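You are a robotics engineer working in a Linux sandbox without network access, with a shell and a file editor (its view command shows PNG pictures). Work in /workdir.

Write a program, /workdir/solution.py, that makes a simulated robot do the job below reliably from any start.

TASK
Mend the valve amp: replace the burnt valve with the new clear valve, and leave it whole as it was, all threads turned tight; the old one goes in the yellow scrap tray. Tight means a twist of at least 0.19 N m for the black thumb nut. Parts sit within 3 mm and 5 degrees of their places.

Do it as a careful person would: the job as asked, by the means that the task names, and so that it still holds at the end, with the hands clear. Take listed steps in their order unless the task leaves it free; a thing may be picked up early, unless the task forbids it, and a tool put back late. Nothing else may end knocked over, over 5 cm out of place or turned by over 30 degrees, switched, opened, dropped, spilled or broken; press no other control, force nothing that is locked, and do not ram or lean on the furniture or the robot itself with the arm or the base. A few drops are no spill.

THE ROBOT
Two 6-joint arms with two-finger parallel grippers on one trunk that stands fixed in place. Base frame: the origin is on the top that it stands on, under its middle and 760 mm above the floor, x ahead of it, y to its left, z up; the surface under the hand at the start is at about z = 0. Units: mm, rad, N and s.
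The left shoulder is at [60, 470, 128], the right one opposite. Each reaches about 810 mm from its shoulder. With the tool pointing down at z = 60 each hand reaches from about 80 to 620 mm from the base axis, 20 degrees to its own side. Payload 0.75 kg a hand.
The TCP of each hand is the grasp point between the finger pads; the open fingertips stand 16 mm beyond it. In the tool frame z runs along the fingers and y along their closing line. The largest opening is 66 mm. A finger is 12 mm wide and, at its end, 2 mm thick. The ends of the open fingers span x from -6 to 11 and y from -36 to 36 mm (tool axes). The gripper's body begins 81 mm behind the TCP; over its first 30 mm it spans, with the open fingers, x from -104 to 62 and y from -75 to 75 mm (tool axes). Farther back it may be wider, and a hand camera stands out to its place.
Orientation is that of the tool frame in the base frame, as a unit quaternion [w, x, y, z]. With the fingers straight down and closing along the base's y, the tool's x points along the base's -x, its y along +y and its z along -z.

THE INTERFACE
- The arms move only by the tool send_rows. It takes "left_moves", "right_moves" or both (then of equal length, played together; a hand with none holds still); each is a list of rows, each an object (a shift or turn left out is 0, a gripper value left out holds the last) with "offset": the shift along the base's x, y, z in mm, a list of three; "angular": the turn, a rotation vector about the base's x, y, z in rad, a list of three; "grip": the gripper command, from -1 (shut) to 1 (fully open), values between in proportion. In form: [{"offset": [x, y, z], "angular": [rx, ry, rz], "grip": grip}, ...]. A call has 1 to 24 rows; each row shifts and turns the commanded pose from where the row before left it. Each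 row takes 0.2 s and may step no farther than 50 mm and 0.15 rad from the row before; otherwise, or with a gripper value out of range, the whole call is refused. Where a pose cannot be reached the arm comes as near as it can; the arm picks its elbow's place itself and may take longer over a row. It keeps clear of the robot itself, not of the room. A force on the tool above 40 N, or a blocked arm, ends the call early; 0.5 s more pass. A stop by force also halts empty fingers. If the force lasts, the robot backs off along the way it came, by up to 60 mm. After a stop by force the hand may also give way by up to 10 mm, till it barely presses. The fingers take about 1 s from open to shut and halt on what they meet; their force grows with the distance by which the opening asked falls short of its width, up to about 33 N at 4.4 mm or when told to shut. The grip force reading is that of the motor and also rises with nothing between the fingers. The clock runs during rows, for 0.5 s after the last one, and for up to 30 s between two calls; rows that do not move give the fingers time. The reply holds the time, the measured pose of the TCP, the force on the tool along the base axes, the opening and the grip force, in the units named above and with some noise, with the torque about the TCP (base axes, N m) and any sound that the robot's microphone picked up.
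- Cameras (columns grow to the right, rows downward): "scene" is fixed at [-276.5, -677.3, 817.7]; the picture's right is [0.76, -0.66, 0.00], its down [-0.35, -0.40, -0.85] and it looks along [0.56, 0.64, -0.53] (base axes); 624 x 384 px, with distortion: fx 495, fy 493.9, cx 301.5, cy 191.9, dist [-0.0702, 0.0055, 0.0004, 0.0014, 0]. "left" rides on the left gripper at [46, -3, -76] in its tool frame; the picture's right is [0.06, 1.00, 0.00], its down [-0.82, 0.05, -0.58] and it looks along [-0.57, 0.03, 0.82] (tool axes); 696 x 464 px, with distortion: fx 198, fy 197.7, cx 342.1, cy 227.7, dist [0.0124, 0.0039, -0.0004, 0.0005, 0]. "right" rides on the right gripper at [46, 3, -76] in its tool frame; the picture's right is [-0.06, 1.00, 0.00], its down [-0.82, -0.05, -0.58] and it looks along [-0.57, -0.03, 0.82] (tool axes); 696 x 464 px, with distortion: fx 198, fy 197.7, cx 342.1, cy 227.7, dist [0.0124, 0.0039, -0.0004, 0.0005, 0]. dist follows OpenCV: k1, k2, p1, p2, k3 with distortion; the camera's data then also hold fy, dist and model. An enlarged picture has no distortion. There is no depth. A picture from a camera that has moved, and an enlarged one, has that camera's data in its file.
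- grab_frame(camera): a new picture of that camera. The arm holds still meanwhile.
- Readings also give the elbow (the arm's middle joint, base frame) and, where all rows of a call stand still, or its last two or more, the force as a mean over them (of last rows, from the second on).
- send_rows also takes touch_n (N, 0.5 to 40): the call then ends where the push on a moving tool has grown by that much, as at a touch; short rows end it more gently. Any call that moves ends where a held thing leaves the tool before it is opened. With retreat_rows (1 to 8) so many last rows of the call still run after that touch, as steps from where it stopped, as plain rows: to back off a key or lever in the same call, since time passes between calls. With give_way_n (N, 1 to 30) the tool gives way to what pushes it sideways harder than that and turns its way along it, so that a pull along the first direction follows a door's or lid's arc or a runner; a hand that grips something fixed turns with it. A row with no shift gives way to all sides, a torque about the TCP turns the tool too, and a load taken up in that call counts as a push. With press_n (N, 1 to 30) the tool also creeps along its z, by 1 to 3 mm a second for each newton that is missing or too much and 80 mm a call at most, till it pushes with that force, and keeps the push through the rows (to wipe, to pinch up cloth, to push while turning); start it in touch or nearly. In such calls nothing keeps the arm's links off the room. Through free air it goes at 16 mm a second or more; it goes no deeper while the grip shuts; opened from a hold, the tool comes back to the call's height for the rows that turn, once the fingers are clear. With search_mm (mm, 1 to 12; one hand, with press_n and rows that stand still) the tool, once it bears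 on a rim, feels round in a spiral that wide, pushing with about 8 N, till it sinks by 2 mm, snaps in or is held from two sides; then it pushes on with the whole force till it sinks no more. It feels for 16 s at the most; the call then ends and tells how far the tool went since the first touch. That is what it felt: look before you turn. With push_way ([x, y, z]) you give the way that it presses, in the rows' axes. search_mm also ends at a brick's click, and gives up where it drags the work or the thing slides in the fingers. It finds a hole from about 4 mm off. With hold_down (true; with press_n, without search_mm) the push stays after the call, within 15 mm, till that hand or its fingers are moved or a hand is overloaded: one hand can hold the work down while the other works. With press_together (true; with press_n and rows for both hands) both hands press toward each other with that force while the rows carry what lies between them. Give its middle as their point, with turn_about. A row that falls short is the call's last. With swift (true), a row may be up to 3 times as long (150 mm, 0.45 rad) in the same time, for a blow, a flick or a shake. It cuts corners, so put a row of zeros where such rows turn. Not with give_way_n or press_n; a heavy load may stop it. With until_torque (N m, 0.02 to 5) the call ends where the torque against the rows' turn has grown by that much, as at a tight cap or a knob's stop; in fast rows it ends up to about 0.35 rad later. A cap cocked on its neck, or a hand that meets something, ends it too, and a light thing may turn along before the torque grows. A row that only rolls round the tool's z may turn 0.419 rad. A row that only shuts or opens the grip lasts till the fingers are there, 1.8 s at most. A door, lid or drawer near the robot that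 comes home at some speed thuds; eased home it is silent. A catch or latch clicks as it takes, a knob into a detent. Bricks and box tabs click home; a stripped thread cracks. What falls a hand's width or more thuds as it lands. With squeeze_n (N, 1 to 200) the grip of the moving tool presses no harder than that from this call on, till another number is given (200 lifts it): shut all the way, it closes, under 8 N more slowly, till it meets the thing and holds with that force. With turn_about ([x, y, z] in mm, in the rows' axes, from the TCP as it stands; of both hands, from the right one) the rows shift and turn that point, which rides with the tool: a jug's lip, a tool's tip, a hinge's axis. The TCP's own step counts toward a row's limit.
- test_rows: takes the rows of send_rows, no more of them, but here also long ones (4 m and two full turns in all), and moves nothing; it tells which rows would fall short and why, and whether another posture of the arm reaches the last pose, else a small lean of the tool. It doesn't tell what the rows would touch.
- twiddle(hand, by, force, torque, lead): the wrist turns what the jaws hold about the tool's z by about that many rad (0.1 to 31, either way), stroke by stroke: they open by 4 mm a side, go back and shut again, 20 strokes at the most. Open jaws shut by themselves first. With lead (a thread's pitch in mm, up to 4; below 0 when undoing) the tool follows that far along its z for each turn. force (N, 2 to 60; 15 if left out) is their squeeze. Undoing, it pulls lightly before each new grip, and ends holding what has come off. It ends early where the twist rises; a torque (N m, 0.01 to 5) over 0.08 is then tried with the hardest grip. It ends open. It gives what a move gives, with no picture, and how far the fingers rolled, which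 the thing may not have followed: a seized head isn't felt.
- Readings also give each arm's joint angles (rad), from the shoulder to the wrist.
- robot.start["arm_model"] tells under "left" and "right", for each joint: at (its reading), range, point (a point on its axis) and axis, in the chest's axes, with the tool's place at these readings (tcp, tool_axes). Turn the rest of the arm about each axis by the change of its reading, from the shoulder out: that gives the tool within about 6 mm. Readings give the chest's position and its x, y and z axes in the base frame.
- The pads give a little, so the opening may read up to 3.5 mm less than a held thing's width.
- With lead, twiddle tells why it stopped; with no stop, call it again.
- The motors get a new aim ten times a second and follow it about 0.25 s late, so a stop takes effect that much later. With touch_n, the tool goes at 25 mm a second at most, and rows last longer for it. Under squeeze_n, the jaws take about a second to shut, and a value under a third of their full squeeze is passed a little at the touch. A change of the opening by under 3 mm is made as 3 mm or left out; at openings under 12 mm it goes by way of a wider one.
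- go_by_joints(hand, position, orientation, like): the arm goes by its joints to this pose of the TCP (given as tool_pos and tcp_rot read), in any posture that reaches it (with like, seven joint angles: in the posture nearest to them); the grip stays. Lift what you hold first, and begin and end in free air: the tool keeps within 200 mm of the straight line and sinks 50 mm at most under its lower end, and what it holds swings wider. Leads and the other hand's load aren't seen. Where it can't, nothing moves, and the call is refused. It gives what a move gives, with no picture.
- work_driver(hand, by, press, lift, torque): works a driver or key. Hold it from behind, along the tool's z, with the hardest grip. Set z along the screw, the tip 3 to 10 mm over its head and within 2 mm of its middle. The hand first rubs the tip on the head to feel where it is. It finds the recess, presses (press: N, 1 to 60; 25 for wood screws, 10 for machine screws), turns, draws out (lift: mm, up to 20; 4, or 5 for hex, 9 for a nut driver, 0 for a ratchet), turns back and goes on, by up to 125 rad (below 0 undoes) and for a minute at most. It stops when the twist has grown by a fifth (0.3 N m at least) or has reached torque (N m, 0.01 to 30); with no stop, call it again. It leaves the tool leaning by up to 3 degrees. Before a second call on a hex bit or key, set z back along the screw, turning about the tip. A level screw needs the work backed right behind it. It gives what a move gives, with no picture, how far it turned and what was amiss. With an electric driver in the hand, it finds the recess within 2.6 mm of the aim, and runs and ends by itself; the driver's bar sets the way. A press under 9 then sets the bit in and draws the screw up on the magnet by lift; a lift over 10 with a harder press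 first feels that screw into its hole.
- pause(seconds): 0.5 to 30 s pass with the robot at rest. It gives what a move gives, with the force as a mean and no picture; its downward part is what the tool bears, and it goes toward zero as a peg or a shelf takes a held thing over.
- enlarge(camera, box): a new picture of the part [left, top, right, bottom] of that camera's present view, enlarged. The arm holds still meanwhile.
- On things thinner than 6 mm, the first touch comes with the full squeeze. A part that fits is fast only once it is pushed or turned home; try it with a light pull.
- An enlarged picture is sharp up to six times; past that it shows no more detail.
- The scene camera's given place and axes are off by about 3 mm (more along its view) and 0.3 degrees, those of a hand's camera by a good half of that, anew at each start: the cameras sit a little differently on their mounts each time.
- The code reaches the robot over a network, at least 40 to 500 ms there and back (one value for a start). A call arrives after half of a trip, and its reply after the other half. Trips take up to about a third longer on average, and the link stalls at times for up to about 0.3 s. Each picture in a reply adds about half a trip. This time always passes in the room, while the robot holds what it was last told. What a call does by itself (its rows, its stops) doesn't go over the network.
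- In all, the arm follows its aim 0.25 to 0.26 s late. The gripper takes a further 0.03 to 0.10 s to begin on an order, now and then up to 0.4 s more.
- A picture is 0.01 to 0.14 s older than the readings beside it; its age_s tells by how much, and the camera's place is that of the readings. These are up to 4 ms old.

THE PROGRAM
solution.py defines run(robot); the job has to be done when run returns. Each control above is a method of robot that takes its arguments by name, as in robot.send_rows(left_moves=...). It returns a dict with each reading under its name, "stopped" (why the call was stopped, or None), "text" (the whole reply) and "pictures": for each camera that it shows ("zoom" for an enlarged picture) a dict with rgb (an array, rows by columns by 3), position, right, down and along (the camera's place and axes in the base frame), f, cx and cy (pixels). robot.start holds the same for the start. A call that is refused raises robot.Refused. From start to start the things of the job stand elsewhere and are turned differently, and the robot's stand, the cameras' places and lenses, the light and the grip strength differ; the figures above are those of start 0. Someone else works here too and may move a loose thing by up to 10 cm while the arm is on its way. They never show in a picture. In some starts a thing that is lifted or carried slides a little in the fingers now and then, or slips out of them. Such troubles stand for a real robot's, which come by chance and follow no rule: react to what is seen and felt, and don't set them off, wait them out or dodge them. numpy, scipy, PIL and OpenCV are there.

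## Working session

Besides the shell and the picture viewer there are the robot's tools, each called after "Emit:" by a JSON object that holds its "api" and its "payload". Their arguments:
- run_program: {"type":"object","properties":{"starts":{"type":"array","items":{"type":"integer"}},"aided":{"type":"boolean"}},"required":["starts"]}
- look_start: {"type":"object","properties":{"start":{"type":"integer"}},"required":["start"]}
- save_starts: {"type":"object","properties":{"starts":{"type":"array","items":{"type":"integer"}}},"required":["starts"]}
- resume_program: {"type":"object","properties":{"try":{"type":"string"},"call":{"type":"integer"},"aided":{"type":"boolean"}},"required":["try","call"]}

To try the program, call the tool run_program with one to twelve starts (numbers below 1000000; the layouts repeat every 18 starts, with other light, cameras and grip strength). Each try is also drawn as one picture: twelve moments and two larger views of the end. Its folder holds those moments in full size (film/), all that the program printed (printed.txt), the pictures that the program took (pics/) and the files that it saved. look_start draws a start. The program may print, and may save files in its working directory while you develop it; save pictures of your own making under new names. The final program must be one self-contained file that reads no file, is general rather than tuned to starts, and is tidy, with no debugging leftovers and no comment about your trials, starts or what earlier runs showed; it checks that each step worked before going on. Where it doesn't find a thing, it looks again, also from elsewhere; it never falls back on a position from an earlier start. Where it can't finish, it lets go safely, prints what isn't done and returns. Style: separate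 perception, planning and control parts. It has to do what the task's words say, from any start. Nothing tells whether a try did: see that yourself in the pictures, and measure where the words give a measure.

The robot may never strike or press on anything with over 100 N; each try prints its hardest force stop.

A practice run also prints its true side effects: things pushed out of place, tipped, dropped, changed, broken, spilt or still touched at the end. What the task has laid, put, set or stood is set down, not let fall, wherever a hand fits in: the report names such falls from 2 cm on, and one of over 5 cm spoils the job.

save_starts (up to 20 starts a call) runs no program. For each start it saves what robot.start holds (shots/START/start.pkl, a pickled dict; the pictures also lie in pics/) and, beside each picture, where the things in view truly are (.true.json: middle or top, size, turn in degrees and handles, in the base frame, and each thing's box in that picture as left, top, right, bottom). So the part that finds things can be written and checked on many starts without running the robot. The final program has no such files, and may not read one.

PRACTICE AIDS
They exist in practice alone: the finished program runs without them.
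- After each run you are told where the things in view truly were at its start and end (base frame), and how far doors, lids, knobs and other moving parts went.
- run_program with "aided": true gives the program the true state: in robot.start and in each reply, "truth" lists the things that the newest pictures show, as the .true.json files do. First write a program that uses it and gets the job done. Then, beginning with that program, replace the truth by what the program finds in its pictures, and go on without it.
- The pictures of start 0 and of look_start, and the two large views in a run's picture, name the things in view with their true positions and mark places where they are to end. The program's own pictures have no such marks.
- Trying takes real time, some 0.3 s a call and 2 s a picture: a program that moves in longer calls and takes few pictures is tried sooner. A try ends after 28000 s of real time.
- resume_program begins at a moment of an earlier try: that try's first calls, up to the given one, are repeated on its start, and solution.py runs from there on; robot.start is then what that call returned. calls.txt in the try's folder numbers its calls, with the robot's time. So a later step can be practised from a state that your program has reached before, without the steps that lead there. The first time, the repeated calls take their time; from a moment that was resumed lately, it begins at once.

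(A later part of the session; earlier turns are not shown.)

```bash
cd /workdir && cat src/p6_job.py
```

```text
class Worker:
    """The skills of the arm that does the job: looking, searching, carrying, picking, placing and inserting."""

    NUDGES = [(0, 0), (0, 0), (0.4, 1.1), (-1.1, 0.4), (-0.4, -1.1), (1.1, -0.4),
              (-1.7, 1.7), (-1.7, -1.7), (1.7, -1.7), (1.7, 1.7)]

    def __init__(self, robot, side):
        self.arm = Arm(robot, side)
        self.bench = self.arm.bench
        self.planner = Planner(self.bench)

    def check_hold(self):
        body = self.bench.held
        if body and self.arm.opening < self.planner.hold(body).width - 8:
            self.bench.lose(body)
            raise Trouble(f"the {body.name} has left the fingers")

    def look(self, closely_at=None):
        """Updates the bench from a new picture, and from an enlarged one of the given part if that is small."""
        self.check_hold()
        fit = self.bench.update(self.arm.picture())
        count, share = fit.agreement(self.bench.amp)
        if count > 50 and share < 0.3:
            raise Trouble("the amp is not where it should be")
        if closely_at not in (None, self.bench.guard):
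            middle = apply(self.bench.pose(closely_at), closely_at.solids[0].points.mean(0))
            fit = self.bench.update(self.arm.close_up(middle))
        return fit

    def expect(self, body, fit, share=0.55):
        """Gives a part up for lost unless the fit shows it, or else a close look. The guard's edge shows too little."""
        if not (self.bench.on_edge(body) or fit.shows(body, share) or self.look(body).shows(body, share)):
            self.bench.lose(body)
            raise Trouble(f"the {body.name} is not where it should be")

    def spot(self, body):
        """Looks for a lost part in the present view, closely at each likely place."""
        bench, picture = self.bench, self.look().picture
        if body is bench.tray:
            return bench.find_tray(picture)
        zoom = SIGNS[body.kind].zoom
        found = bench.recall(body, self.arm.close_up(bench.middle(body), zoom)) or any(
            bench.recognise(body, patch, self.arm.close_up((bench.pose(bench.board) @ patch)[:3, 3], zoom))
            for patch in bench.patches(body, picture))
        if found and body is bench.guard:
            bench.update(self.arm.close_up(bench.middle(body), 2))
        return found

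    def search(self, body):
        """Looks for a part, if it is lost, from one view after another. True once its place is known."""
        if body.located or self.spot(body):
            return True
        for view in self.planner.search_views(body):
            self.travel(view)
            if self.spot(body):
                return True
        return False

    def locate(self, body):
        if not self.search(body):
            raise Trouble(f"the {body.name} is nowhere to be seen")

    def go(self, *corners):
        self.arm.follow(self.planner.way(self.arm.pose, *corners))
        self.check_hold()

    def travel(self, goal):
        """Goes up, across and down to the goal."""
        arm, planner = self.arm, self.planner
        end = planner.over(goal)
        wrist = planner.joints(planner.within_reach(end))[5]
        if abs(wrist - arm.joints[5]) > 1:
            self.go(planner.over(arm.pose))
            arm.roll_to(wrist, step=0.2 if self.bench.held is self.bench.guard else 0.41)
        self.go(planner.over(arm.pose), end, goal)

    def retreat(self):
        """Lets go of all but a carried part, and rises into free air from whatever state a trouble has left."""
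        arm = self.arm
        with suppress(Trouble):
            self.check_hold()
        if arm.shut and not self.bench.held:
            arm.grip(arm.opening + 16)
        arm.rise(self.planner.over(arm.pose)[2, 3] - arm.pose[2, 3])
        arm.sync()
        self.check_hold()

    def reach(self, body, *goals, hold=None):
        """Brings the fingers to a part that is to go to these poses."""
        self.locate(body)
        arm, hold = self.arm, hold or self.planner.hold(body)
        grip = self.planner.grip(body, *goals, hold=hold)
        if grip is None:
            self.bench.lose(body)
            raise Trouble(f"the hand can't get at the {body.name}")
        self.travel(raised(self.bench.pose(body) @ grip, hold.hover))
        arm.grip(hold.opening)
        self.bench.loosen(body, spread(0.3, 0))
        self.expect(body, self.look(body))
        arm.glide(raised(self.bench.pose(body) @ grip, hold.hover - 17), 8)
        arm.glide(self.bench.pose(body) @ grip, 6)
        self.expect(body, self.look(), 0.35)
        arm.settle(self.bench.pose(body) @ grip, 0.7)

    def clasp(self, body, squeeze):
        self.arm.grip(0, squeeze_n=squeeze)
        if abs(self.arm.opening - self.planner.hold(body).width) > 4.5:
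            self.bench.lose(body)
            raise Trouble(f"the fingers did not shut on the {body.name}")

    def pick(self, body, *goals):
        self.reach(body, *goals)
        self.clasp(body, self.planner.hold(body).squeeze)
        self.bench.take(body)

    def lift(self, height):
        """Draws the held part straight up out of its place, and sees that it came along."""
        arm, body, start = self.arm, self.bench.held, self.arm.pose
        arm.glide(raised(start, height), 3, free=False)
        arm.glide(raised(arm.pose, 20), 10)
        if not self.look().shows(body, 0.4):
            arm.glide(start, 5, free=False)
            self.bench.lose(body)
            raise Trouble(f"the {body.name} did not come along")

    def shove(self, body, distance):
        """Pushes a fallen part sideways with the shut fingers: a nut off its rim, or the guard out of a nook."""
        self.reach(body, hold=POKE)
        way = (self.bench.middle(body) - apply(self.arm.pose, FINGER_REACH * UP))[:2]
        if body is self.bench.guard:
            across = heading_way(yaw_of(self.bench.pose(body)))[:2]
            way = across * (across @ way)
        self.arm.glide(shift(*distance * way / norm(way)) @ self.arm.pose, 3, free=False)
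        self.bench.lose(body)
        self.go(self.planner.over(self.arm.pose))
        self.arm.grip(66)

    def turn_up(self, guard):
        """Lets the guard down on a free place with its top up: from its edge by tipping, from its back end over end."""
        arm, planner = self.arm, self.planner
        self.pick(guard)
        arm.glide(planner.over(arm.pose), 5, free=False)
        self.check_hold()
        upturned = self.bench.upturned(guard)
        poses = planner.swinging(guard) if upturned else planner.tipping(guard)
        self.travel(poses[0])
        if upturned:
            arm.grip(0, squeeze_n=3)
        arm.follow(poses[1:], free=False)
        arm.grip(planner.hold(guard).opening)
        self.bench.lose(guard)
        self.go(arm.pose @ shift(z=-30), planner.over(arm.pose))

    def make_ready(self, body):
        """Gets a part that has fallen awkwardly to lie so that the hand can take it."""
        bench = self.bench
        for _ in range(4):
            self.locate(body)
            if bench.on_rim(body):
                self.shove(body, 26)
            elif body is bench.guard and self.planner.grip(body) is None:
                self.shove(body, 55)
            elif bench.on_edge(body) or bench.upturned(body):
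                self.turn_up(body)
            else:
                return
        raise Trouble(f"the {body.name} lies so that it can't be taken")

    def obtain(self, body, height, *goals):
        """Picks a part up from wherever it is, unless the hand has it already."""
        if body is not self.bench.held:
            self.make_ready(body)
            self.pick(body, *goals)
            self.lift(height)

    def straighten(self, body, tilt, beside=np.inf):
        """Sets the held part down in a roomy place and takes it anew, if it is more askew in the hand than this."""
        pose = self.bench.pose(body, self.bench.hand)
        if tilt_of(pose) > tilt or norm(pose[:2, 3]) > beside:
            self.park()
            self.obtain(body, 10)

    def release(self, support, seat, doubt):
        """Lets go of the held part, which now has this pose on a support, and looks at it from above."""
        arm, body = self.arm, self.bench.held
        hold = HOLDS[body.kind]
        arm.relax()
        arm.grip(hold.opening)
        self.bench.put(body, support, seat, doubt)
        arm.glide(raised(arm.pose, hold.hover), 8)
        self.expect(body, self.look(body))

    def set_down(self, seat):
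        """Sets the held part down at this seat on the board."""
        arm, bench, body = self.arm, self.bench, self.bench.held
        self.travel(self.planner.carrying(body, bench.board, raised(seat, 35)))
        self.look()
        arm.glide(self.planner.carrying(body, bench.board, raised(seat, 6)), 8)
        arm.glide(self.planner.carrying(body, bench.board, raised(seat, -2)), 2, free=False)
        self.check_hold()
        rest = bench.pose(body, bench.board)
        if rest[2, 3] > seat[2, 3] + 5:
            raise Trouble(f"the {body.name} did not get down")
        self.release(bench.board, frame(seat[:3, :3], (*rest[:2, 3], seat[2, 3])),
                     spread(3, 3, 4) if bench.lies(body) else spread(1.5, 0.1, 0.1, 1.5 * (body is bench.guard)))

    def park(self):
        self.set_down(self.planner.parking(self.bench.held))

    def put_aside(self, body, height):
        self.obtain(body, height)
        self.park()

    def hover_to_lay(self, place):
        self.travel(raised(self.planner.laying(self.bench.held, place)[0], 50))
        return self.look().picture

    def lay(self, place):
        """Lays the valve that the hand holds upright over a place down flat on it, and backs away."""
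        arm, valve = self.arm, self.bench.held
        poses = self.planner.laying(valve, place)
        arm.glide(raised(poses[0], 8), 10)
        arm.grip(0, squeeze_n=8)
        self.check_hold()
        arm.follow([raised(poses[0], 4), raised(poses[0], 1)] + [raised(pose, -2) for pose in poses], free=False)
        arm.grip(VALVE_HOLD.opening)
        self.bench.put(valve, None, frame(None, place), spread(0, 0))
        self.bench.lose(valve)
        self.go(arm.pose @ shift(z=-50), raised(poses[0], 70))

    def insert(self, seat, depth, proof=lambda: True):
        """Slides the held part down to a seat on the amp, which it enters this far above it.

        It tries again a little to the side as long as the part isn't seen there, or fails the proof.
        """
        arm, bench, body = self.arm, self.bench, self.bench.held

        def aim(height, nudge=(0, 0)):
            return self.planner.carrying(body, bench.amp, shift(*nudge, height) @ seat)

        self.travel(aim(depth + 25))
        self.look(body)
        for nudge in self.NUDGES:
            arm.glide(aim(depth + 6, nudge), 6)
            self.look(body)
            tip = apply(bench.pose(body, bench.hand), (0, 0, -HOLDS[body.kind].depth))
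            arm.settle(aim(depth, nudge), 0.35, tip, above=4)
            arm.sink(bench.offset(body, seat)[1] - depth + 5)
            if depth > 5 and bench.offset(body, seat)[1] < depth - 2:
                arm.glide(aim(-2), 1.5, free=False)
            self.look()
            beside, height, turn = bench.offset(body, seat)
            if beside < 3 and height < depth / 2 and turn < 3 * DEG and proof():
                return
            arm.glide(raised(arm.pose, depth + 12 - height), 3, free=False)
        raise Trouble(f"the {body.name} does not go into its place")

    def let_go(self):
        """Sets down what the hand holds, on a free place if it can, else right below; then takes the hand away."""
        arm, bench = self.arm, self.bench
        with suppress(Trouble):
            self.retreat()
            if bench.held and bench.held.kind == "valve" and not bench.lies(bench.held):
                place = apply(bench.pose(bench.board), self.planner.parking(bench.held)[:3, 3] * (1, 1, 0))
                self.hover_to_lay(place)
                self.lay(place)
            elif bench.held:
                self.park()
        with suppress(Trouble):
            if bench.held:
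                arm.rise(-arm.pose[2, 3], touch_n=5)
                bench.lose(bench.held)
            self.retreat()


# ======================================================================================
# The job
# ======================================================================================

class Job(Worker):
    """The steps of the repair. Each one checks its own result, and can be taken up again after a trouble."""

    ATTEMPTS = 5
    TIGHT = 0.19
    LEAD = THREAD_PITCH / (2 * np.pi)

    def __init__(self, robot):
        pictures = [Picture(robot.start["pictures"][camera]) for camera in ("scene", "left", "right")]
        self.mats = by_score([mat for picture in pictures for mat in find_mats(picture, picture.pose)])
        super().__init__(robot, "right" if self.mats and self.mats[0][1, 3] < 0 else "left")
        self.burnt, self.socket, self.loose = None, None, set()

    def steps(self):
        return [("find the amp and the tray", self.prepare),
                ("take off the first thumb nut", lambda: self.remove_nut(0)),
                ("take off the second thumb nut", lambda: self.remove_nut(1)),
                ("take off the guard", lambda: self.put_aside(self.bench.guard, 20)),
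                ("tell which valve is burnt", self.inspect),
                ("pull and scrap the burnt valve", lambda: self.remove(self.burnt, self.socket, self.pull_valve)),
                ("plug in the new valve", self.fit_valve),
                ("gather what has fallen", self.gather),
                ("put the guard back", self.fit_guard),
                ("screw the first thumb nut tight", lambda: self.fit_nut(0)),
                ("screw the second thumb nut tight", lambda: self.fit_nut(1)),
                ("take the hand away", self.withdraw)]

    def attempt(self, step):
        """Does a step; after a trouble it backs off, takes a new look at the board and tries again."""
        for count in range(self.ATTEMPTS):
            try:
                if count:
                    self.retreat()
                    self.survey()
                step()
                return True
            except Trouble as trouble:
                print(f"Trouble: {trouble}.")
        return False

    def survey(self):
        """Makes sure where the board and the amp are, from as many views as it takes."""
        arm, bench, planner = self.arm, self.bench, self.planner
        if not bench.held:
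            arm.grip(66)
        mats = [bench.pose(bench.board)] if bench.amp.located else self.mats[:2]
        views = [view for mat in mats for view in planner.overviews(mat)] + list(planner.sweep())
        for view in views:
            self.travel(view)
            picture = arm.picture()
            if bench.discover(picture):
                return
            for closer in [view for mat in bench.mats(picture)[:1] for view in planner.overviews(mat)][:1]:
                self.travel(closer)
                if bench.discover(arm.picture()):
                    return
        raise Trouble("the amp is not to be seen")

    def prepare(self):
        if not self.bench.amp.located:
            self.arm.sync()
            self.survey()
        self.locate(self.bench.tray)

    def remove(self, body, seat, undo):
        """Takes a part off its seat on the amp and stows it. One that falls out of sight or reach is left for later."""
        if body in self.loose and not self.search(body):
            return
        self.locate(body)
        if self.bench.sits(body, seat):
            undo()
        self.loose.add(body)
        if body is self.bench.held or self.planner.grip(body) is not None:
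            self.stow(body)

    def stow(self, body):
        if body is self.burnt:
            self.scrap()
        else:
            self.put_aside(body, 10)
        self.loose.remove(body)

    def gather(self):
        for body in list(self.loose):
            self.stow(body)

    def nut_seat(self, index, height=0.0):
        return shift(*STUDS[index], GUARD_HEIGHT + height)

    def nut_height(self, index):
        return np.clip(self.bench.offset(self.bench.nuts[index], self.nut_seat(index))[1], 0, THREAD_LENGTH)

    def regrip(self, nut, wrist, squeeze):
        """Opens, rolls the wrist to this angle, and shuts on the nut again, in line with its stud."""
        arm, bench = self.arm, self.bench
        arm.grip(NUT_HOLD.opening + 10)
        arm.roll_to(wrist)
        self.expect(nut, self.look(), 0.45)
        arm.settle(bench.pose(nut) @ pointing_down((0, 0, NUT_HOLD.height), yaw_of(bench.pose(bench.hand, nut))), 0.9)
        arm.relax()
        self.clasp(nut, squeeze)

    def turn_nut(self, index, angle, step=0.41, **options):
        """Turns the gripped nut, positive to tighten, and follows it along the thread. Gives the angle turned."""
        arm, before = self.arm, self.arm.joints[5]
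        whole = arm.roll(angle, step, **options)
        turned = before - arm.joints[5]
        height = np.clip(self.nut_height(index) - turned * self.LEAD, 0, THREAD_LENGTH)
        self.bench.put(self.bench.nuts[index], self.bench.amp, self.nut_seat(index, height), spread(0.1, 0.3))
        if not whole:
            raise Trouble("a thumb nut does not turn freely")
        return turned

    def comes_off(self, nut):
        """Pulls lightly at the gripped nut, and takes it along if it follows."""
        arm, bench, start = self.arm, self.bench, self.arm.pose
        bench.take(nut)
        arm.glide(raised(start, 6), 2, free=False)
        if arm.pose[2, 3] > start[2, 3] + 3:
            self.loose.add(nut)
            self.lift(10)
            return True
        bench.put(nut, *bench.taken_from, spread(0.1, 0.3))
        arm.bear(start, 0)
        return False

    def unscrew(self, index):
        """Turns a nut off its stud, till it comes along with the hand."""
        arm, nut = self.arm, self.bench.nuts[index]
        self.reach(nut)
        left = (THREAD_LENGTH - self.nut_height(index)) / self.LEAD
        if left < 2 * np.pi:
            self.clasp(nut, NUT_HOLD.squeeze)
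            if self.comes_off(nut):
                return
        for stroke in range(14):
            self.regrip(nut, -arm.WRIST_RANGE, NUT_HOLD.squeeze if stroke else 200)
            if not stroke:
                left += self.turn_nut(index, -0.5, 0.05)
            left += self.turn_nut(index, arm.joints[5] - arm.WRIST_RANGE)
            if left < 0 and self.comes_off(nut):
                return
        raise Trouble("a thumb nut does not come off")

    def remove_nut(self, index):
        self.remove(self.bench.nuts[index], self.nut_seat(index), lambda: self.unscrew(index))

    def inspect(self):
        """Tells the burnt valve by its dull top."""
        arm, bench = self.arm, self.bench
        amp = bench.pose(bench.amp)
        tops = [apply(amp, (GUARD_AT[0] + x, 0, SOCKET_HEIGHT + VALVE_HEIGHT)) for x in (0, -30, 20)]
        for view in self.planner.views(tops, tops[0][2] + 70, amp, 18 * DEG):
            self.travel(view)
            self.look()
            gloss = [bench.gloss(arm.close_up(apply(bench.pose(valve), 45 * UP), 4), valve) for valve in bench.valves]
            if min(gloss) < 0.6 * max(gloss):
                index = int(np.argmin(gloss))
                self.burnt, self.socket = bench.valves[index], shift(*SOCKETS[index], SOCKET_HEIGHT)
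                self.burnt.name = "burnt valve"
                return
        raise Trouble("neither valve looks burnt")

    def pull_valve(self):
        arm, bench, valve = self.arm, self.bench, self.burnt
        self.pick(valve)
        line, free = arm.pose, CONTACT_LENGTH - bench.offset(valve, self.socket)[1]
        for force in range(8, 65, 4):
            pulled = arm.bear(line, -force)
            self.check_hold()
            if arm.pose[2, 3] > line[2, 3] + max(free, 0) + 2:
                bench.loosen(valve, spread(3, 3, 5))
                arm.glide(raised(line, max(arm.pose[2, 3] - line[2, 3], PIN_LENGTH) + 4), 3, free=False)
                return self.lift(5)
            if not pulled:
                break
        arm.relax()
        bench.lose(valve)
        raise Trouble("the burnt valve does not come out")

    def scrap(self):
        bench, planner, valve, tray = self.bench, self.planner, self.burnt, self.bench.tray
        self.locate(valve)
        if bench.in_tray(valve):
            return
        self.obtain(valve, 15)
        for view in planner.views([bench.pose(tray)[:3, 3]], 200):
            self.travel(view)
        bench.lose(tray)
        self.locate(tray)
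        if bench.lies(valve):
            flat = bench.pose(tray, bench.board) @ shift(z=TRAY_FLOOR) @ planner.rest(valve)
            self.set_down(planner.seat(valve, bench.board, flat))
            return
        if bench.tray_floor(self.hover_to_lay(apply(bench.pose(tray), TRAY_FLOOR * UP)))[0] < 0.7:
            bench.lose(tray)
            raise Trouble("the tray is not where it should be")
        self.lay(apply(bench.pose(tray), TRAY_FLOOR * UP))
        if bench.tray_floor(self.look().picture)[1] < 0.05:
            raise Trouble("the burnt valve does not show in the tray")

    def stand_up(self, valve):
        """Stands a fallen valve in its block again, so that it can be taken from above."""
        bench = self.bench
        self.obtain(valve, 10)
        self.straighten(valve, 60 * DEG)
        seat = self.planner.seat(valve, bench.amp, bench.pose(bench.board, bench.amp) @ shift(*BLOCK_AT, BLOCK_HEIGHT))
        self.insert(seat, PIN_LENGTH)
        self.release(bench.board, bench.pose(valve, bench.board), spread(1.0, 1.0, 2.0))

    def press_home(self):
        """Pushes the held valve into the socket, harder and harder till it snaps. True if it went in."""
        arm, bench, valve = self.arm, self.bench, self.bench.held
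        seat = self.socket @ upright((0, 0, 0), yaw_of(bench.pose(valve, bench.amp)))
        line, start = self.planner.carrying(valve, bench.amp, seat), arm.pose[2, 3]
        for force in range(12, 65, 4):
            if not arm.bear(line, force) or arm.push > 33:
                break
            if arm.heard("snap"):
                arm.bear(line, force - 4)
                break
        arm.bear(line, 0)
        return arm.pose[2, 3] < start - CONTACT_LENGTH / 2

    def fit_valve(self):
        bench, valve = self.bench, self.bench.spare
        self.locate(valve)
        if tilt_of(bench.pose(valve, bench.hand if valve is bench.held else None)) > 30 * DEG:
            self.stand_up(valve)
        if bench.sits(valve, self.socket, CONTACT_LENGTH + 1):
            self.pick(valve)
            self.press_home()
        else:
            self.obtain(valve, 15, bench.pose(bench.amp) @ self.socket)
            self.insert(raised(self.socket, CONTACT_LENGTH), PIN_LENGTH - CONTACT_LENGTH, self.press_home)
        self.look()
        self.release(bench.amp, bench.pose(valve, bench.amp), spread(0.5, 1.0, 1.0))
        beside, height, turn = bench.offset(valve, self.socket)
        if beside > 2 or height > 2 or turn > 4 * DEG:
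            raise Trouble("the new valve is not home")

    def fit_guard(self):
        bench, guard = self.bench, self.bench.guard
        seat = shift(*GUARD_AT, GUARD_HEIGHT)
        self.obtain(guard, 15 if guard.parent is bench.amp else 5)
        self.straighten(guard, 10 * DEG, 20)
        seat = self.planner.seat(guard, bench.amp, seat)
        self.insert(seat, STUD_HEIGHT - GUARD_HEIGHT + GUARD_PLATE)
        self.release(bench.amp, bench.pose(guard, bench.amp), spread(1.0, 1.0, 0.5, 0.5))
        beside, height, turn = bench.offset(guard, seat)
        if beside > 2.5 or height > 2 or turn > 2 * DEG:
            raise Trouble("the guard does not lie on its posts")
        bench.put(guard, bench.amp, seat, spread(0.7, 0.05, 0.05, 0.4))

    def fit_nut(self, index):
        arm, bench, nut = self.arm, self.bench, self.bench.nuts[index]
        self.locate(nut)
        if bench.sits(nut, self.nut_seat(index)):
            self.reach(nut)
            left = self.nut_height(index) / self.LEAD - 4.0
        else:
            seat = self.nut_seat(index, THREAD_LENGTH)
            self.obtain(nut, 5)
            self.straighten(nut, 8 * DEG)
            self.insert(self.planner.seat(nut, bench.amp, seat), STUD_HEIGHT - seat[2, 3])
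            arm.relax()
            bench.put(nut, bench.amp, seat, spread(0.3, 0.3))
            left = THREAD_LENGTH / self.LEAD - 1.0
        while left > 0.2:
            self.regrip(nut, arm.WRIST_RANGE, NUT_HOLD.squeeze)
            left -= self.turn_nut(index, min(left, arm.joints[5] + arm.WRIST_RANGE), until_torque=0.3)
        twist = self.tighten(index)
        arm.grip(NUT_HOLD.opening)
        arm.glide(raised(arm.pose, NUT_HOLD.hover), 8)
        bench.loosen(nut, spread(0, 1))
        self.expect(nut, self.look(nut))
        if self.nut_height(index) > 1.5:
            raise Trouble("a thumb nut is stuck above the guard")
        print(f"Thumb nut {index + 1} is tight at {twist:.2f} N m.")

    def tighten(self, index):
        """Turns a nut on in small steps till it is well over tight. Gives its twist, beyond the wrist's friction."""
        arm, twists = self.arm, []
        for _ in range(4):
            self.regrip(self.bench.nuts[index], 2.0, 200)
            while arm.joints[5] > -2.0:
                friction = min(np.median(twists[:6]), 0.2) if twists else 0.2
                recent = np.array(twists[-4:] or [0.0]) - friction
                if recent[-1] > 1.75 * self.TIGHT or recent.min() > 1.25 * self.TIGHT:
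                    return recent[-1]
                self.turn_nut(index, 0.07 if recent[-1] > 0.08 else 0.15)
                twists.append(arm.twist)
        raise Trouble("a thumb nut does not get tight")

    def withdraw(self):
        self.go(raised(self.arm.pose, max(330 - self.arm.pose[2, 3], 0)))


def run(robot):
    job = Job(robot)
    steps = job.steps()
    for number, (_, step) in enumerate(steps):
        if not job.attempt(step):
            job.let_go()
            print("Not done: " + "; ".join(name for name, _ in steps[number:]) + ".")
            return
    print("The amp is mended.")
```

```bash
cd /workdir && cat src/p4_planning.py
```

```text
# ======================================================================================
# Planning
# ======================================================================================

class Hold:
    """How a kind of part is held: the TCP's height on it, its width there, the opening before, the squeeze.

    The part reaches from depth under its own origin to top over it.
    """

    def __init__(self, height, width, opening, squeeze, depth, top, yaws):
        self.height, self.width, self.opening, self.squeeze = height, width, opening, squeeze
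        self.depth, self.yaws = depth, np.radians(yaws)
        self.hover = top + FINGER_REACH - height + 25


NUT_HOLD = Hold(19.0, 2 * NUT_RADIUS - 1, 40, 22, 0.0, NUT_HEIGHT, range(0, 360, 15))
GUARD_HOLD = Hold(5.0, 2 * GUARD_HALF[0], 66, 28, GUARD_DEPTH, 0.0, (-90, 90))
FLANGE_HOLD = Hold(5.0, GUARD_DEPTH, 44, 28, 0.0, 0.0, (-90, 90))
VALVE_HOLD = Hold(52.0, 2 * GLASS_RADIUS - 1, 46, 200, PIN_LENGTH, VALVE_HEIGHT, range(0, 360, 15))
POKE = Hold(19.0, 0, 0, 22, 0.0, NUT_HEIGHT, range(90, 271, 15))
HOLDS = {"nut": NUT_HOLD, "guard": GUARD_HOLD, "valve": VALVE_HOLD}


def hand_distance(points, opening):
    """How far each point (tool frame) lies from the fingers, their crossbar, the camera and the bracket opposite."""
    x, y, z = points[:, 0], abs(points[:, 1]), points[:, 2]
    back = FINGER_REACH - z
    finger = np.max([-back, opening / 2 - y, 0.9 * (y - opening / 2 - np.minimum(3 + 0.45 * back, 25)),
                     0.95 * (abs(x) - np.minimum(7 + 0.33 * back, 29))], axis=0)
    crossbar = np.max([z + 78, abs(x) - 36, y - 76], axis=0)
    camera = np.max([z + 60, abs(x - 50) - 20, y - 14], axis=0)
    bracket = np.max([z + 85, abs(x + 70) - 39, y - 28], axis=0)
    return np.min([finger, crossbar, camera, bracket], axis=0)


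def room_for(poses, points, hold):
    """The least distance between these points and the hand at these poses, when it is open for a hold."""
    return min(hand_distance(apply(inverse(pose), points), hold.opening).min() for pose in poses)


def fingertips_at(height, yaw, lean):
    """A tool pose with the fingertips just past the z axis, and their lower corners at this height."""
    tips = 3.5 * np.sin(lean) * heading_way(yaw) + (height + 6 * abs(np.sin(lean))) * UP
    return pointing_down(tips, yaw, lean) @ shift(z=-FINGER_REACH)


class Planner:
    """Chooses grasps, parking places and ways that the arm can reach and that keep the hand clear."""

    ROOM = 12.0
    SWING_AT = 52.0
    LEANS = [np.radians(leans) for leans in ([0], [-18, 18], [-27, 27], [-36, 36])]

    def __init__(self, bench):
        self.bench, self.chain = bench, bench.chain

    def bearing(self, point):
        """The heading from the shoulder to a point."""
        x, y = point[:2] - self.chain.shoulder[:2]
        return np.arctan2(y, x)

    def wrist_turn(self, pose):
        return abs(wrap(yaw_of(pose) - self.bearing(pose[:3, 3])))

    def joints(self, pose):
        """The joint readings for a pose that the arm reaches with some height to spare, or None."""
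        joints = self.bench.joints_for(pose, self.chain.zero)
        if joints is None:
            return None
        joints[5] = wrap(joints[5])
        spare = self.bench.joints_for(raised(pose, 12), joints)
        return joints if self.chain.allows(joints) and self.chain.allows(spare) else None

    def workable(self, pose):
        """Whether the arm gets well over a pose, with its wrist bent enough to make fine moves."""
        joints = self.joints(raised(pose, 30))
        return joints is not None and joints[4] > 0.55

    def within_reach(self, pose):
        """The pose, leaning outward as little as it takes for the arm to reach it."""
        axis = np.cross(heading_way(self.bearing(pose[:3, 3])), UP)
        for lean in np.radians(range(0, 51, 3)):
            leaning = moved(pose, np.r_[0, 0, 0, axis * lean])
            if self.joints(leaning) is not None:
                return leaning
        raise Trouble("a place is out of the arm's reach")

    def obstacles(self, *ignored):
        layout = self.bench.layout(self.bench.state)
        return np.vstack([apply(layout[body][0], solid.skin) for body in self.bench.parts
                          if body not in ignored and body.parent is not self.bench.hand
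                          for solid in body.solids if solid.planes is not None])

    def fence(self):
        """Points to keep off: the arm's own foot, and beyond the board's far side, where other things may stand."""
        board, foot = self.bench.pose(self.bench.board), self.chain.shoulder[:2]
        far = np.sign(board[:2, 0] @ (board[:2, 3] - foot)) * (MAT_HALF[0] + 50)
        return np.vstack([lathe([(130, 20), (130, 50), (100, 50), (70, 80), (70, 110), (70, 130)], foot),
                          apply(board, [(far, y, z) for y in range(-300, 301, 15) for z in (60, 110, 160)])])

    def hold(self, body):
        return FLANGE_HOLD if self.bench.on_edge(body) else HOLDS[body.kind]

    def extent(self, body, pose):
        """The corners of a part at a pose."""
        return apply(pose, np.vstack([-HOLDS[body.kind].depth * UP, *(solid.points for solid in body.solids)]))

    def flanks(self, body):
        """The frames, on a fallen part, along whose x axes it may be pushed."""
        if body is not self.bench.guard:
            return [inverse(lying(NUT_HEIGHT, yaw)) for yaw in (0, np.pi)]
        pose = self.bench.pose(body)
        heights = self.extent(body, pose)[:, 2]
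        level = inverse(pose) @ upright((*pose[:2, 3], heights.min() + 3), yaw_of(pose))
        spots = [(10, 0), (-16, -95), (-16, 95)] if heights.max() < MAT_HEIGHT + CHASSIS_HEIGHT + 10 else []
        return [level @ upright((0, y, 0), yaw) @ shift(x) for x, y in spots for yaw in (0, np.pi)]

    def pokes(self, body):
        """Sets of poses for the shut fingers before a fallen part, first those that push it toward free room."""
        others = cKDTree(apply(inverse(self.bench.pose(body)), self.obstacles(body)))
        skin, middle = np.vstack([solid.skin for solid in body.solids]), self.bench.middle(body, body)
        flanks = by_score((others.query(middle + 25 * flank[:3, 0])[0], flank) for flank in self.flanks(body))
        sets = ([flank @ shift(-20) @ fingertips_at(2, yaw, lean) for yaw in POKE.yaws for lean in leans]
                for flank in flanks for leans in self.LEANS)
        return ([pose for pose in poses if room_for([pose], skin, POKE) > 1] for poses in sets)

    def tops(self, body):
        """Sets of frames for a grip on the uppermost face of a nut or the guard, the preferred one first."""
        if self.bench.upturned(body):
            return [[shift(y=y) @ UNDERSIDE for y in (-self.SWING_AT, self.SWING_AT)]]
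        top = shift()
        if self.bench.on_edge(body):
            side = np.sign(self.bench.pose(body)[2, 0])
            top = frame(rot((0, side * np.pi / 2, 0)), (side * GUARD_HALF[0], 0, -GUARD_DEPTH / 2))
        return [[top]] + [[shift(y=-y) @ top, shift(y=y) @ top] for y in (30, 55) if body is self.bench.guard]

    def grips(self, body, hold):
        """Sets of hand poses on a part, the preferred one first. A fallen new valve is best taken aslant."""
        if hold is POKE:
            return self.pokes(body)
        if body.kind != "valve":
            return [[top @ fingertips_at(hold.height - FINGER_REACH, yaw, lean)
                     for top in tops for yaw in hold.yaws for lean in leans]
                    for tops in self.tops(body) for leans in self.LEANS]
        if self.bench.lies(body):
            manners = [([50], [0])] * (body is self.bench.spare) + [([70, 110], [0]), ([50, 70, 110], [-20, 0, 20])]
            return [[upright((0, 0, height), roll * DEG) @ pointing_down((9 if roll else 6, 0, 0), 0, -slant * DEG)
                     for slant in slants for roll in rolls for height in (40, 52)] for slants, rolls in manners]
        return [[pointing_down((0, 0, hold.height), yaw) for yaw in hold.yaws]]

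    def best(self, choices, obstacles, hold):
        """Of (choice, hand poses) pairs, the choice that is reachable and roomy, with little wrist turn.

        Also gives the room that is left round the hand as it comes down to these poses, open for this hold.
        """
        points, rated = np.vstack([obstacles, self.fence()]), []
        for choice, poses in choices:
            descent = [raised(pose, height) for pose in poses for height in np.arange(0, max(111 - pose[2, 3], 1), 20)]
            room = min(self.ROOM, room_for(descent, points, hold))
            rated.append((room - max(map(self.wrist_turn, poses)), (choice, poses, room)))
        for choice, poses, room in by_score(rated):
            if all(map(self.workable, poses)):
                return choice, room
        return None, -np.inf

    def grip(self, body, *goals, hold=None):
        """The hand's pose on a part for taking it, from above, from where it lies to these poses; or None."""
        places, obstacles, options = [self.bench.pose(body), *goals], self.obstacles(body), [(None, 0.0)]
        hold = hold or self.hold(body)
        for grips in self.grips(body, hold):
            options.append(self.best([(grip, [place @ grip for place in places]) for grip in grips], obstacles, hold))
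            if options[-1][1] > 2.5:
                break
        return max(options, key=lambda option: option[1])[0]

    def carrying(self, body, support, seat):
        """The hand's pose that puts the held part at this pose on a support."""
        return self.bench.pose(support) @ seat @ self.bench.pose(self.bench.hand, body)

    def turned(self, body, support, seat, obstacles, *later):
        """A seat for the held part, turned about the vertical as suits the present grip and any later ones best.

        Also gives the room that it leaves the hand.
        """
        middle, base = apply(seat, self.bench.middle(body, body)), self.bench.pose(support)
        grips, hold = [self.bench.pose(self.bench.hand, body), *later], self.hold(body)
        seats = [upright(middle, yaw) @ shift(*-middle) @ seat for yaw in hold.yaws - hold.yaws[0]]
        return self.best([(each, [base @ each @ grip for grip in grips]) for each in seats], obstacles, hold)

    def seat(self, body, support, seat):
        seat, room = self.turned(body, support, seat, self.obstacles(body))
        if room < 0:
            raise Trouble(f"the hand can't get the {body.name} to its place")
        return seat

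    def rest(self, body):
        """How the held part rests on level ground at the origin.

        A valve that lies does so with the fingers level. A guard on its edge leans so far that it will sink flat.
        """
        if self.bench.on_edge(body):
            leaning = frame(rot((0, -50 * DEG * np.sign(self.bench.pose(body)[2, 0]), 0)))
            return raised(leaning, -self.extent(body, leaning)[:, 2].min())
        if not self.bench.lies(body):
            return raised(UNDERSIDE if self.bench.upturned(body) else shift(), HOLDS[body.kind].depth)
        roll = wrap(yaw_of(self.bench.pose(self.bench.hand, body)), np.pi)
        return shift(z=VALVE_RADIUS) @ lying(2 * VALVE_MIDDLE) @ upright((0, 0, 0), -roll)

    def parking(self, body):
        """A free seat on the mat for the held part: the guard's next to the amp, others far from it."""
        bench, rest = self.bench, self.rest(body)
        board, amp = bench.pose(bench.board), bench.pose(bench.amp, bench.board)[:3, 3]
        shoulder, obstacles = apply(inverse(board), self.chain.shoulder), self.obstacles(body)
        others, skin = cKDTree(obstacles[:, :2]), np.vstack([solid.skin for solid in body.solids])
        rows = np.arange(25 - MAT_HALF[1], MAT_HALF[1] - 24.9, 5)
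        if body is bench.guard:
            beside = (0, np.sign(shoulder[1]) * (MAT_HALF[1] + 45), -MAT_HEIGHT)
            places = [(0, y, 0) for y in sorted(rows, key=lambda y: abs(y - amp[1]))] + [beside]
            seats = [upright(place, np.pi / 2) @ rest for place in places]
        else:
            seats = [shift(x, y) @ rest for x in np.arange(-60, 61, 5) for y in rows[::-3]]
            seats.sort(key=lambda seat: 0.1 * norm(seat[:3, 3] - shoulder) - abs(seat[1, 3] - amp[1]))
        later = self.grips(body, self.hold(body))[0][:1] if bench.lies(body) else []
        for least in (self.ROOM, self.ROOM / 2, 2):
            for seat in seats:
                free = others.query(apply(board @ seat, skin)[:, :2])[0].min()
                if norm(seat[:2, 3] - shoulder[:2]) > 180 and free > least + 3:
                    seat, room = self.turned(body, bench.board, seat, obstacles, *later)
                    if room >= least and self.wrist_turn(self.carrying(body, bench.board, seat)) < 1.3:
                        return seat
        raise Trouble(f"there is no free place for the {body.name}")

    def laying(self, valve, place):
        """The hand's poses that stand a held valve's foot beyond a place and then let the valve swing down on it."""
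        length = norm(apply(self.bench.pose(valve, self.bench.hand), (0, 0, -PIN_LENGTH)))
        points, rated = self.obstacles(valve, self.bench.tray), []
        for lean in np.radians([20, 30, 40, 50]):
            for turn in np.radians(range(-60, 61, 15)):
                yaw = self.bearing(place) + turn
                foot = place + 36 * heading_way(yaw)
                poses = [pointing_down(foot + length * (np.cos(t) * UP - np.sin(t) * heading_way(yaw))
                                       + 2 * np.sin(t) * UP, yaw, lean) for t in np.linspace(lean, 72 * DEG, 12)]
                rated.append((min(room_for(poses, points, VALVE_HOLD), self.ROOM) / 2 - abs(turn) - 3 * lean, poses))
        for poses in by_score(rated):
            if all(self.joints(pose) is not None for pose in (raised(poses[0], 50), poses[-1])):
                return poses
        raise Trouble("the place for the valve is out of the arm's reach")

    def tipping(self, guard):
        """The hand's poses that let the guard, held by a flange, down on a free place."""
        goal = self.carrying(guard, self.bench.board, self.parking(guard))
        return [raised(goal, height) for height in range(25, -3, -3)]

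    def swinging(self, guard):
        """The hand's poses that draw the held, upturned guard up from a free place till it hangs, and lay it over."""
        place, length, ways = self.bench.pose(self.bench.board) @ self.parking(guard), GUARD_HALF[1] + self.SWING_AT, []
        for yaw in (0, np.pi):
            start = place @ upright((0, 0, 0), yaw) @ self.bench.pose(self.bench.hand, guard)
            pinch = apply(start, (FINGER_REACH - 5) * UP)
            along, hand = (pinch - place[:3, 3]) * (1, 1, 0) / self.SWING_AT, shift(*-pinch) @ start
            foot, leaning = place[:3, 3] + 85 * along, frame(rot(20 * DEG * np.cross(along, UP))) @ hand
            rise = np.linspace(pinch + 15 * UP, foot + (length + 12) * UP, 26)
            arc = [foot + length * (np.cos(t) * UP - np.sin(t) * along) for t in np.radians(range(0, 85, 3))]
            poses = [shift(*point) @ hand for point in rise] + [shift(*point) @ leaning for point in (rise[-1], *arc)]
            ways.append((poses, [start, poses[len(rise)], poses[-1]]))
        poses, room = self.best(ways, self.obstacles(guard), GUARD_HOLD)
        if room < 0:
            raise Trouble("there is no room to turn the guard over")
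        return poses

    def over(self, pose):
        """The pose, raised till the fingers and what they hold are well above the amp."""
        held, lowest = self.bench.held, pose[2, 3] - FINGER_REACH
        if held:
            lowest = min(lowest, self.extent(held, pose @ self.bench.pose(held, self.bench.hand))[:, 2].min())
        return raised(pose, max(MAT_HEIGHT + STUD_HEIGHT + 25 - lowest, 0))

    def way(self, *corners):
        """Poses along straight lines through the corners, closer where they sink; they may lean to stay in reach."""
        poses = []
        for start, end in zip(corners, corners[1:]):
            step = gap(start, end)
            count = int(np.ceil(max(norm(step[:3]) / 32, -step[2] / 20, norm(step[3:]) / 0.12, 0.01)))
            poses += [self.within_reach(moved(start, step * k / count)) for k in range(1, count + 1)]
        return poses

    def view(self, point, height, along=None, ahead=0.0):
        """A pose at this height from which the camera sees the point clear of the fingers, or None.

        The picture's width runs along the y axis of the pose along, if one is given. The line of sight
        runs the given angle ahead of the tool's axis.
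        """
        yaw = self.bearing(point)
        if along is not None:
            yaw += wrap(yaw_of(along) - yaw, np.pi)
        for lean in np.radians(range(0, 51, 5)):
            pose = pointing_down((0, 0, 0), yaw, lean)
            eye = apply(pose, self.bench.camera.seat[:3, 3])
            sight = np.tan(lean + ahead) * heading_way(yaw) - UP
            pose[:3, 3] = point - sight * (height + eye[2] - point[2]) - eye
            if self.joints(pose) is not None:
                return pose
        return None

    def views(self, points, *manner):
        return (view for view in (self.view(point, *manner) for point in points) if view is not None)

    def overviews(self, mat):
        """Views of a whole mat from high above."""
        return self.views([apply(mat, (0, y, 0)) for y in (0, 70, -70)], 330, mat, 9 * DEG)

    def sweep(self):
        """Views of the room before the arm."""
        x, y, _ = self.chain.shoulder
        return self.views([np.array([x + 220, y * share, 0]) for share in (0.5, 0, 1)], 330, np.eye(4), 9 * DEG)

    def search_views(self, body):
        """Views that cover the board and its surroundings, beginning where a part was last seen."""
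        board = self.bench.pose(self.bench.board)
        grid = [(x, y, 0) for x in (-150, -50, 50) for y in (-270, -135, 0, 135, 270)]
        first = np.clip(apply(inverse(board), body.last_seen), grid[0], grid[-1])
        grid.sort(key=lambda point: norm(point - first))
        return self.views(apply(board, [first, *grid]), 290, board, 6 * DEG)
```

```bash
cd /workdir && grep -v "lag\|settled" runs/080_start102/log.txt | tail -60 | cut -c1-220; cat dev/x4.py; cat dev/x6.py
```

```text
   not shown guard 199/0.03
   patches guard ['[287 77 151]', '[119 390 12]']
   not shown guard 139/0.45
   not shown guard 98/0.17
- travel
#401 4r [56.0 7.9 4.8] -0.00 t 671.0 p [256.3 21.7 284.9] J6 1.157 F [2.8 -9.1 5.3] T [-0.01 0.02 0.03] op 65.7 0.0  
- spot
#402 look board:47/0.77 amp:156/0.84 nut0:34/0.94 nut1:29/0.93 v0:29/0.72 v1:22/0.45 new:22/0.73 | hand [-13.1 -130.5 273.4 0.7 -14.6 0.1] corr [-0.4 0.0 -0.1 0.0 0.0 -0.1]
   not shown guard 236/0.09
   patches guard ['[377 328 12]', '[310 180 151]', '[220 23 151]', '[282 -120 23]']
   not shown guard 65/0.37
   not shown guard 20/0.50
   not shown guard 11/0.73
   not shown guard 213/0.45
- travel
#408 12r [-121.8 270.8 -3.3] -0.01 t 687.4 p [137.1 298.1 294.0] J6 1.178 F [-0.7 -2.3 2.9] T [-0.03 -0.04 0.03] op 65.7 0.0  
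- spot
#409 look board:83/0.89 amp:75/0.60 nut0:9/0.56 nut1:32/0.38 v1:9/0.44 new:12/0.75 | hand [-137.4 143.9 284.0 -1.3 -0.9 -0.2] corr [-0.2 -0.0 0.2 -0.0 -0.0 0.1]
   not shown guard 382/0.07
   patches guard ['[337 200 151]', '[377 360 12]', '[107 405 12]', '[174 203 23]']
   not shown guard 68/0.21
   not shown guard 11/0.27
- travel
#415 11r [-10.6 -280.0 -9.5] 0.02 t 707.0 p [126.4 17.8 279.2] J6 1.429 F [-0.2 6.9 -4.4] T [0.00 -0.02 -0.08] op 65.7 0.1  
- spot
#416 look board:75/0.91 amp:84/0.88 v0:20/0.55 new:25/0.72 | hand [-144.8 -134.5 269.5 1.1 0.0 0.4] corr [-0.1 0.1 -0.1 -0.0 -0.1 0.0]
   not shown guard 48/0.21
   patches guard ['[62 460 12]', '[270 103 151]', '[27 -55 12]', '[144 300 12]']
   not shown guard 50/0.58
   not shown guard 35/0.43
   not shown guard 368/0.05
- travel
#422 2r [-0.1 1.5 2.4] -0.00 t 717.1 p [126.3 19.2 281.9] J6 1.429 F [0.2 6.2 -4.4] T [-0.07 -0.03 -0.03] op 65.7 0.0  
#423 3r [0.0 0.0 0.0] -1.16 t 718.4 p [125.8 17.8 283.1] J6 0.291 F [0.1 1.4 -0.1] T [0.06 0.01 0.06] op 65.7 0.0  
#424 16r [100.7 410.1 7.7] 1.14 t 722.3 p [225.2 427.9 297.2] J6 0.272 F [2.5 -1.1 2.1] T [-0.05 -0.06 0.05] op 65.7 0.1  
- spot
#425 look board:75/0.99 amp:77/0.69 nut0:32/0.94 nut1:33/0.91 v0:12/0.92 v1:16/0.56 new:8/0.62 | hand [-42.1 272.8 286.9 -0.3 -1.1 -0.6] corr [0.4 0.2 0.2 0.1 -0.0 0.1]
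   not shown guard 384/0.04
   patches guard ['[379 395 12]', '[124 475 12]']
   not shown guard 122/0.51
   not shown guard 399/0.03
- travel
#429 6r [105.6 -1.2 -8.5] 0.01 t 730.5 p [329.1 427.0 285.3] J6 0.171 F [-3.3 0.8 -2.9] T [0.02 -0.01 0.02] op 65.7 0.1  
- spot
#430 look board:59/0.98 amp:69/0.77 nut0:32/0.97 nut1:36/1.00 | hand [62.9 273.3 274.8 -0.2 0.7 0.1] corr [0.0 -0.1 0.1 -0.0 -0.1 0.0]
   not shown guard 387/0.04
   patches guard ['[389 238 12]', '[305 233 151]', '[327 428 23]']
   not shown guard 183/0.54
   not shown guard 79/0.30
- travel
#435 9r [-202.0 4.1 0.5] 0.02 t 743.6 p [126.7 432.1 290.2] J6 0.616 F [1.9 0.6 1.4] T [0.00 -0.06 -0.07] op 65.7 0.2  
- spot
#436 look board:86/0.97 nut0:33/0.97 nut1:33/0.94 new:13/0.85 | hand [-144.0 275.8 279.8 -0.6 -0.7 0.5] corr [-0.0 0.0 0.1 -0.0 -0.1 0.1]
   not shown guard 368/0.07
   patches guard ['[377 350 12]', '[154 353 12]', '[349 530 12]']
   not shown guard 161/0.48
   not shown guard 139/0.22
   not shown guard 161/0.47
!! TROUBLE the guard is nowhere to be seen
cpu 303.26118018700004
def guard_truth(job):
    r=job.arm.call('grab_frame',camera='scene'); t=[t for t in r['truth'] if 'guard' in t['name']]
    if not t: t=[t for t in job.arm.call('grab_frame',camera='left')['truth'] if 'guard' in t['name']]
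    return t and (t[0]['centre'],t[0]['yaw'],'tilt',t[0]['tilt'],t[0]['foot_top_z'])
def recover(job):
    first=[1]
    def step():
        if first: first.pop(); raise Trouble('staged')
        try: job.put_aside(job.bench.guard,20)
        except Trouble as e: log('!! TROUBLE',e); raise
    print('fell:',guard_truth(job),'call',Log.n); log('== RECOVER'); checkpoint(job,3)
    job.ATTEMPTS=3; ok=job.attempt(step); job.ATTEMPTS=5; print('->',ok,guard_truth(job),'call',Log.n); return ok
def stage(job,share,back):
    arm,b,pl=job.arm,job.bench,job.planner; g=b.guard
    job.attempt(lambda: (job.obtain(g,5), job.straighten(g,10*DEG))); A=pl.over(arm.pose)
    B=pl.over(pl.carrying(g,b.amp,pl.seat(g,b.amp,shift(*GUARD_AT,GUARD_HEIGHT))))
    if not back: job.travel(B); A,B=B,A
    else: job.go(A)
    arm.roll_to(pl.joints(B)[5],step=0.2)
    d=gap(arm.pose,B); end=moved(arm.pose,d*share); send=arm.send
    def opening(rows,**k):
        rows=[dict(r) for r in rows]; rows[-1]['grip']=1.0; return send(rows,**k)
    arm.send=opening
    try: arm.follow(pl.way(arm.pose,end),free=False)
    finally: del arm.send
    arm.call('pause',seconds=1.5); arm.shut=False; b.lose(g)
def EXPERIMENT(job):
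    arm,b=job.arm,job.bench; arm.take(arm.robot.start); arm.command=arm.read_pose(arm.reply)
    if FALLEN:
        if b.guard.located: b.lose(b.guard)
        arm.shut=arm.opening<5; b.guard.last_seen=arm.pose[:3,3]
        if not recover(job): return
    else:
        arm.sync(); job.attempt(lambda: job.put_aside(b.guard,20))
    for share,back in STAGES:
        checkpoint(job,3); print('stage',share,back,'from',Log.n)
        try: stage(job,share,back)
        except Trouble as e: print('real',e)
        if not recover(job): return
def EXPERIMENT(job):
    arm,b=job.arm,job.bench
    for name,step in job.steps()[:4]:
        if not job.attempt(step): print('not done',name); return
    rng=np.random.default_rng(int(abs(arm.pose[0,3])*1000))
    for k in range(7):
        share,back=round(rng.uniform(0,1),2),int(rng.integers(2))
        checkpoint(job,3); print('stage',share,back,end=' ')
        try: stage(job,share,back)
        except Trouble as e: print('real',e)
        if not recover(job): return
```

```bash
cd /workdir && cat runs/080_start102/printed.txt | cut -c1-200; grep -n "TROUBLE\|== RECOVER" runs/080_start102/log.txt | head -30; cat runs/080_start101/printed.txt | cut -c1-200; cat runs/080_start103/printed.txt | cut -c1-200
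```

```text
stage 0.95 1 Trouble: the guard is not where it should be.
fell: ([272.0, 214.0, 85.0], -95.0, 'tilt', 90, [61.0, 109.0]) call 243
Trouble: staged.
Trouble: the guard is nowhere to be seen.
Trouble: the guard is nowhere to be seen.
-> False ([272.0, 214.0, 85.0], -95.0, 'tilt', 90, [61.0, 109.0]) call 441
575:== RECOVER
730:!! TROUBLE the guard is nowhere to be seen
879:!! TROUBLE the guard is nowhere to be seen
stage 0.3 1 fell: ([261.0, 308.0, 60.0], -66.0, 'tilt', 30, [2.0, 118.0]) call 185
Trouble: staged.
-> True ([265.0, 335.0, 18.0], 0.0, 'tilt', 0, [11.0, 24.0]) call 218
stage 0.72 0 fell: ([273.0, 324.0, 18.0], -24.0, 'tilt', 180, [11.0, 24.0]) call 238
Trouble: staged.
-> True ([264.0, 340.0, 18.0], 0.0, 'tilt', 0, [11.0, 24.0]) call 291
stage 0.46 1 fell: ([265.0, 322.0, 58.0], -87.0, 'tilt', 37, [3.0, 113.0]) call 307
Trouble: staged.
-> True ([266.0, 340.0, 18.0], 0.0, 'tilt', 0, [11.0, 24.0]) call 340
stage 0.25 0 fell: ([122.0, 153.0, 42.0], -2.0, 'tilt', 160, [0.0, 84.0]) call 357
Trouble: staged.
Trouble: there is no room to turn the guard over.
-> True ([271.0, 491.0, 7.0], 0.0, 'tilt', 180, [0.0, 13.0]) call 418
stage 0.88 0 Trouble: there is no room to turn the guard over.
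real the hand can't get the guard to its place
fell: ([199.0, 154.0, 309.0], 0.0, 'tilt', 170, [285.0, 334.0]) call 434
Trouble: staged.
-> True ([268.0, 492.0, 7.0], -1.0, 'tilt', 180, [0.0, 13.0]) call 448
stage 0.21 0 Trouble: there is no room to turn the guard over.
real the hand can't get the guard to its place
fell: ([200.0, 153.0, 300.0], 0.0, 'tilt', 164, [264.0, 336.0]) call 468
Trouble: staged.
-> True [] call 483
stage 0.29 1 Trouble: there is no room to turn the guard over.
real the hand can't get the guard to its place
fell: ([199.0, 152.0, 299.0], 0.0, 'tilt', 162, [260.0, 339.0]) call 503
Trouble: staged.
-> True [] call 518
stage 0.53 0 fell: ([121.0, 227.0, 59.0], -1.0, 'tilt', 90, [0.0, 119.0]) call 192
Trouble: staged.
Trouble: there is no free place for the guard.
Trouble: there is no free place for the guard.
-> False ([250.0, 153.0, 294.0], 0.0, 'tilt', 90, [270.0, 319.0]) call 231
```

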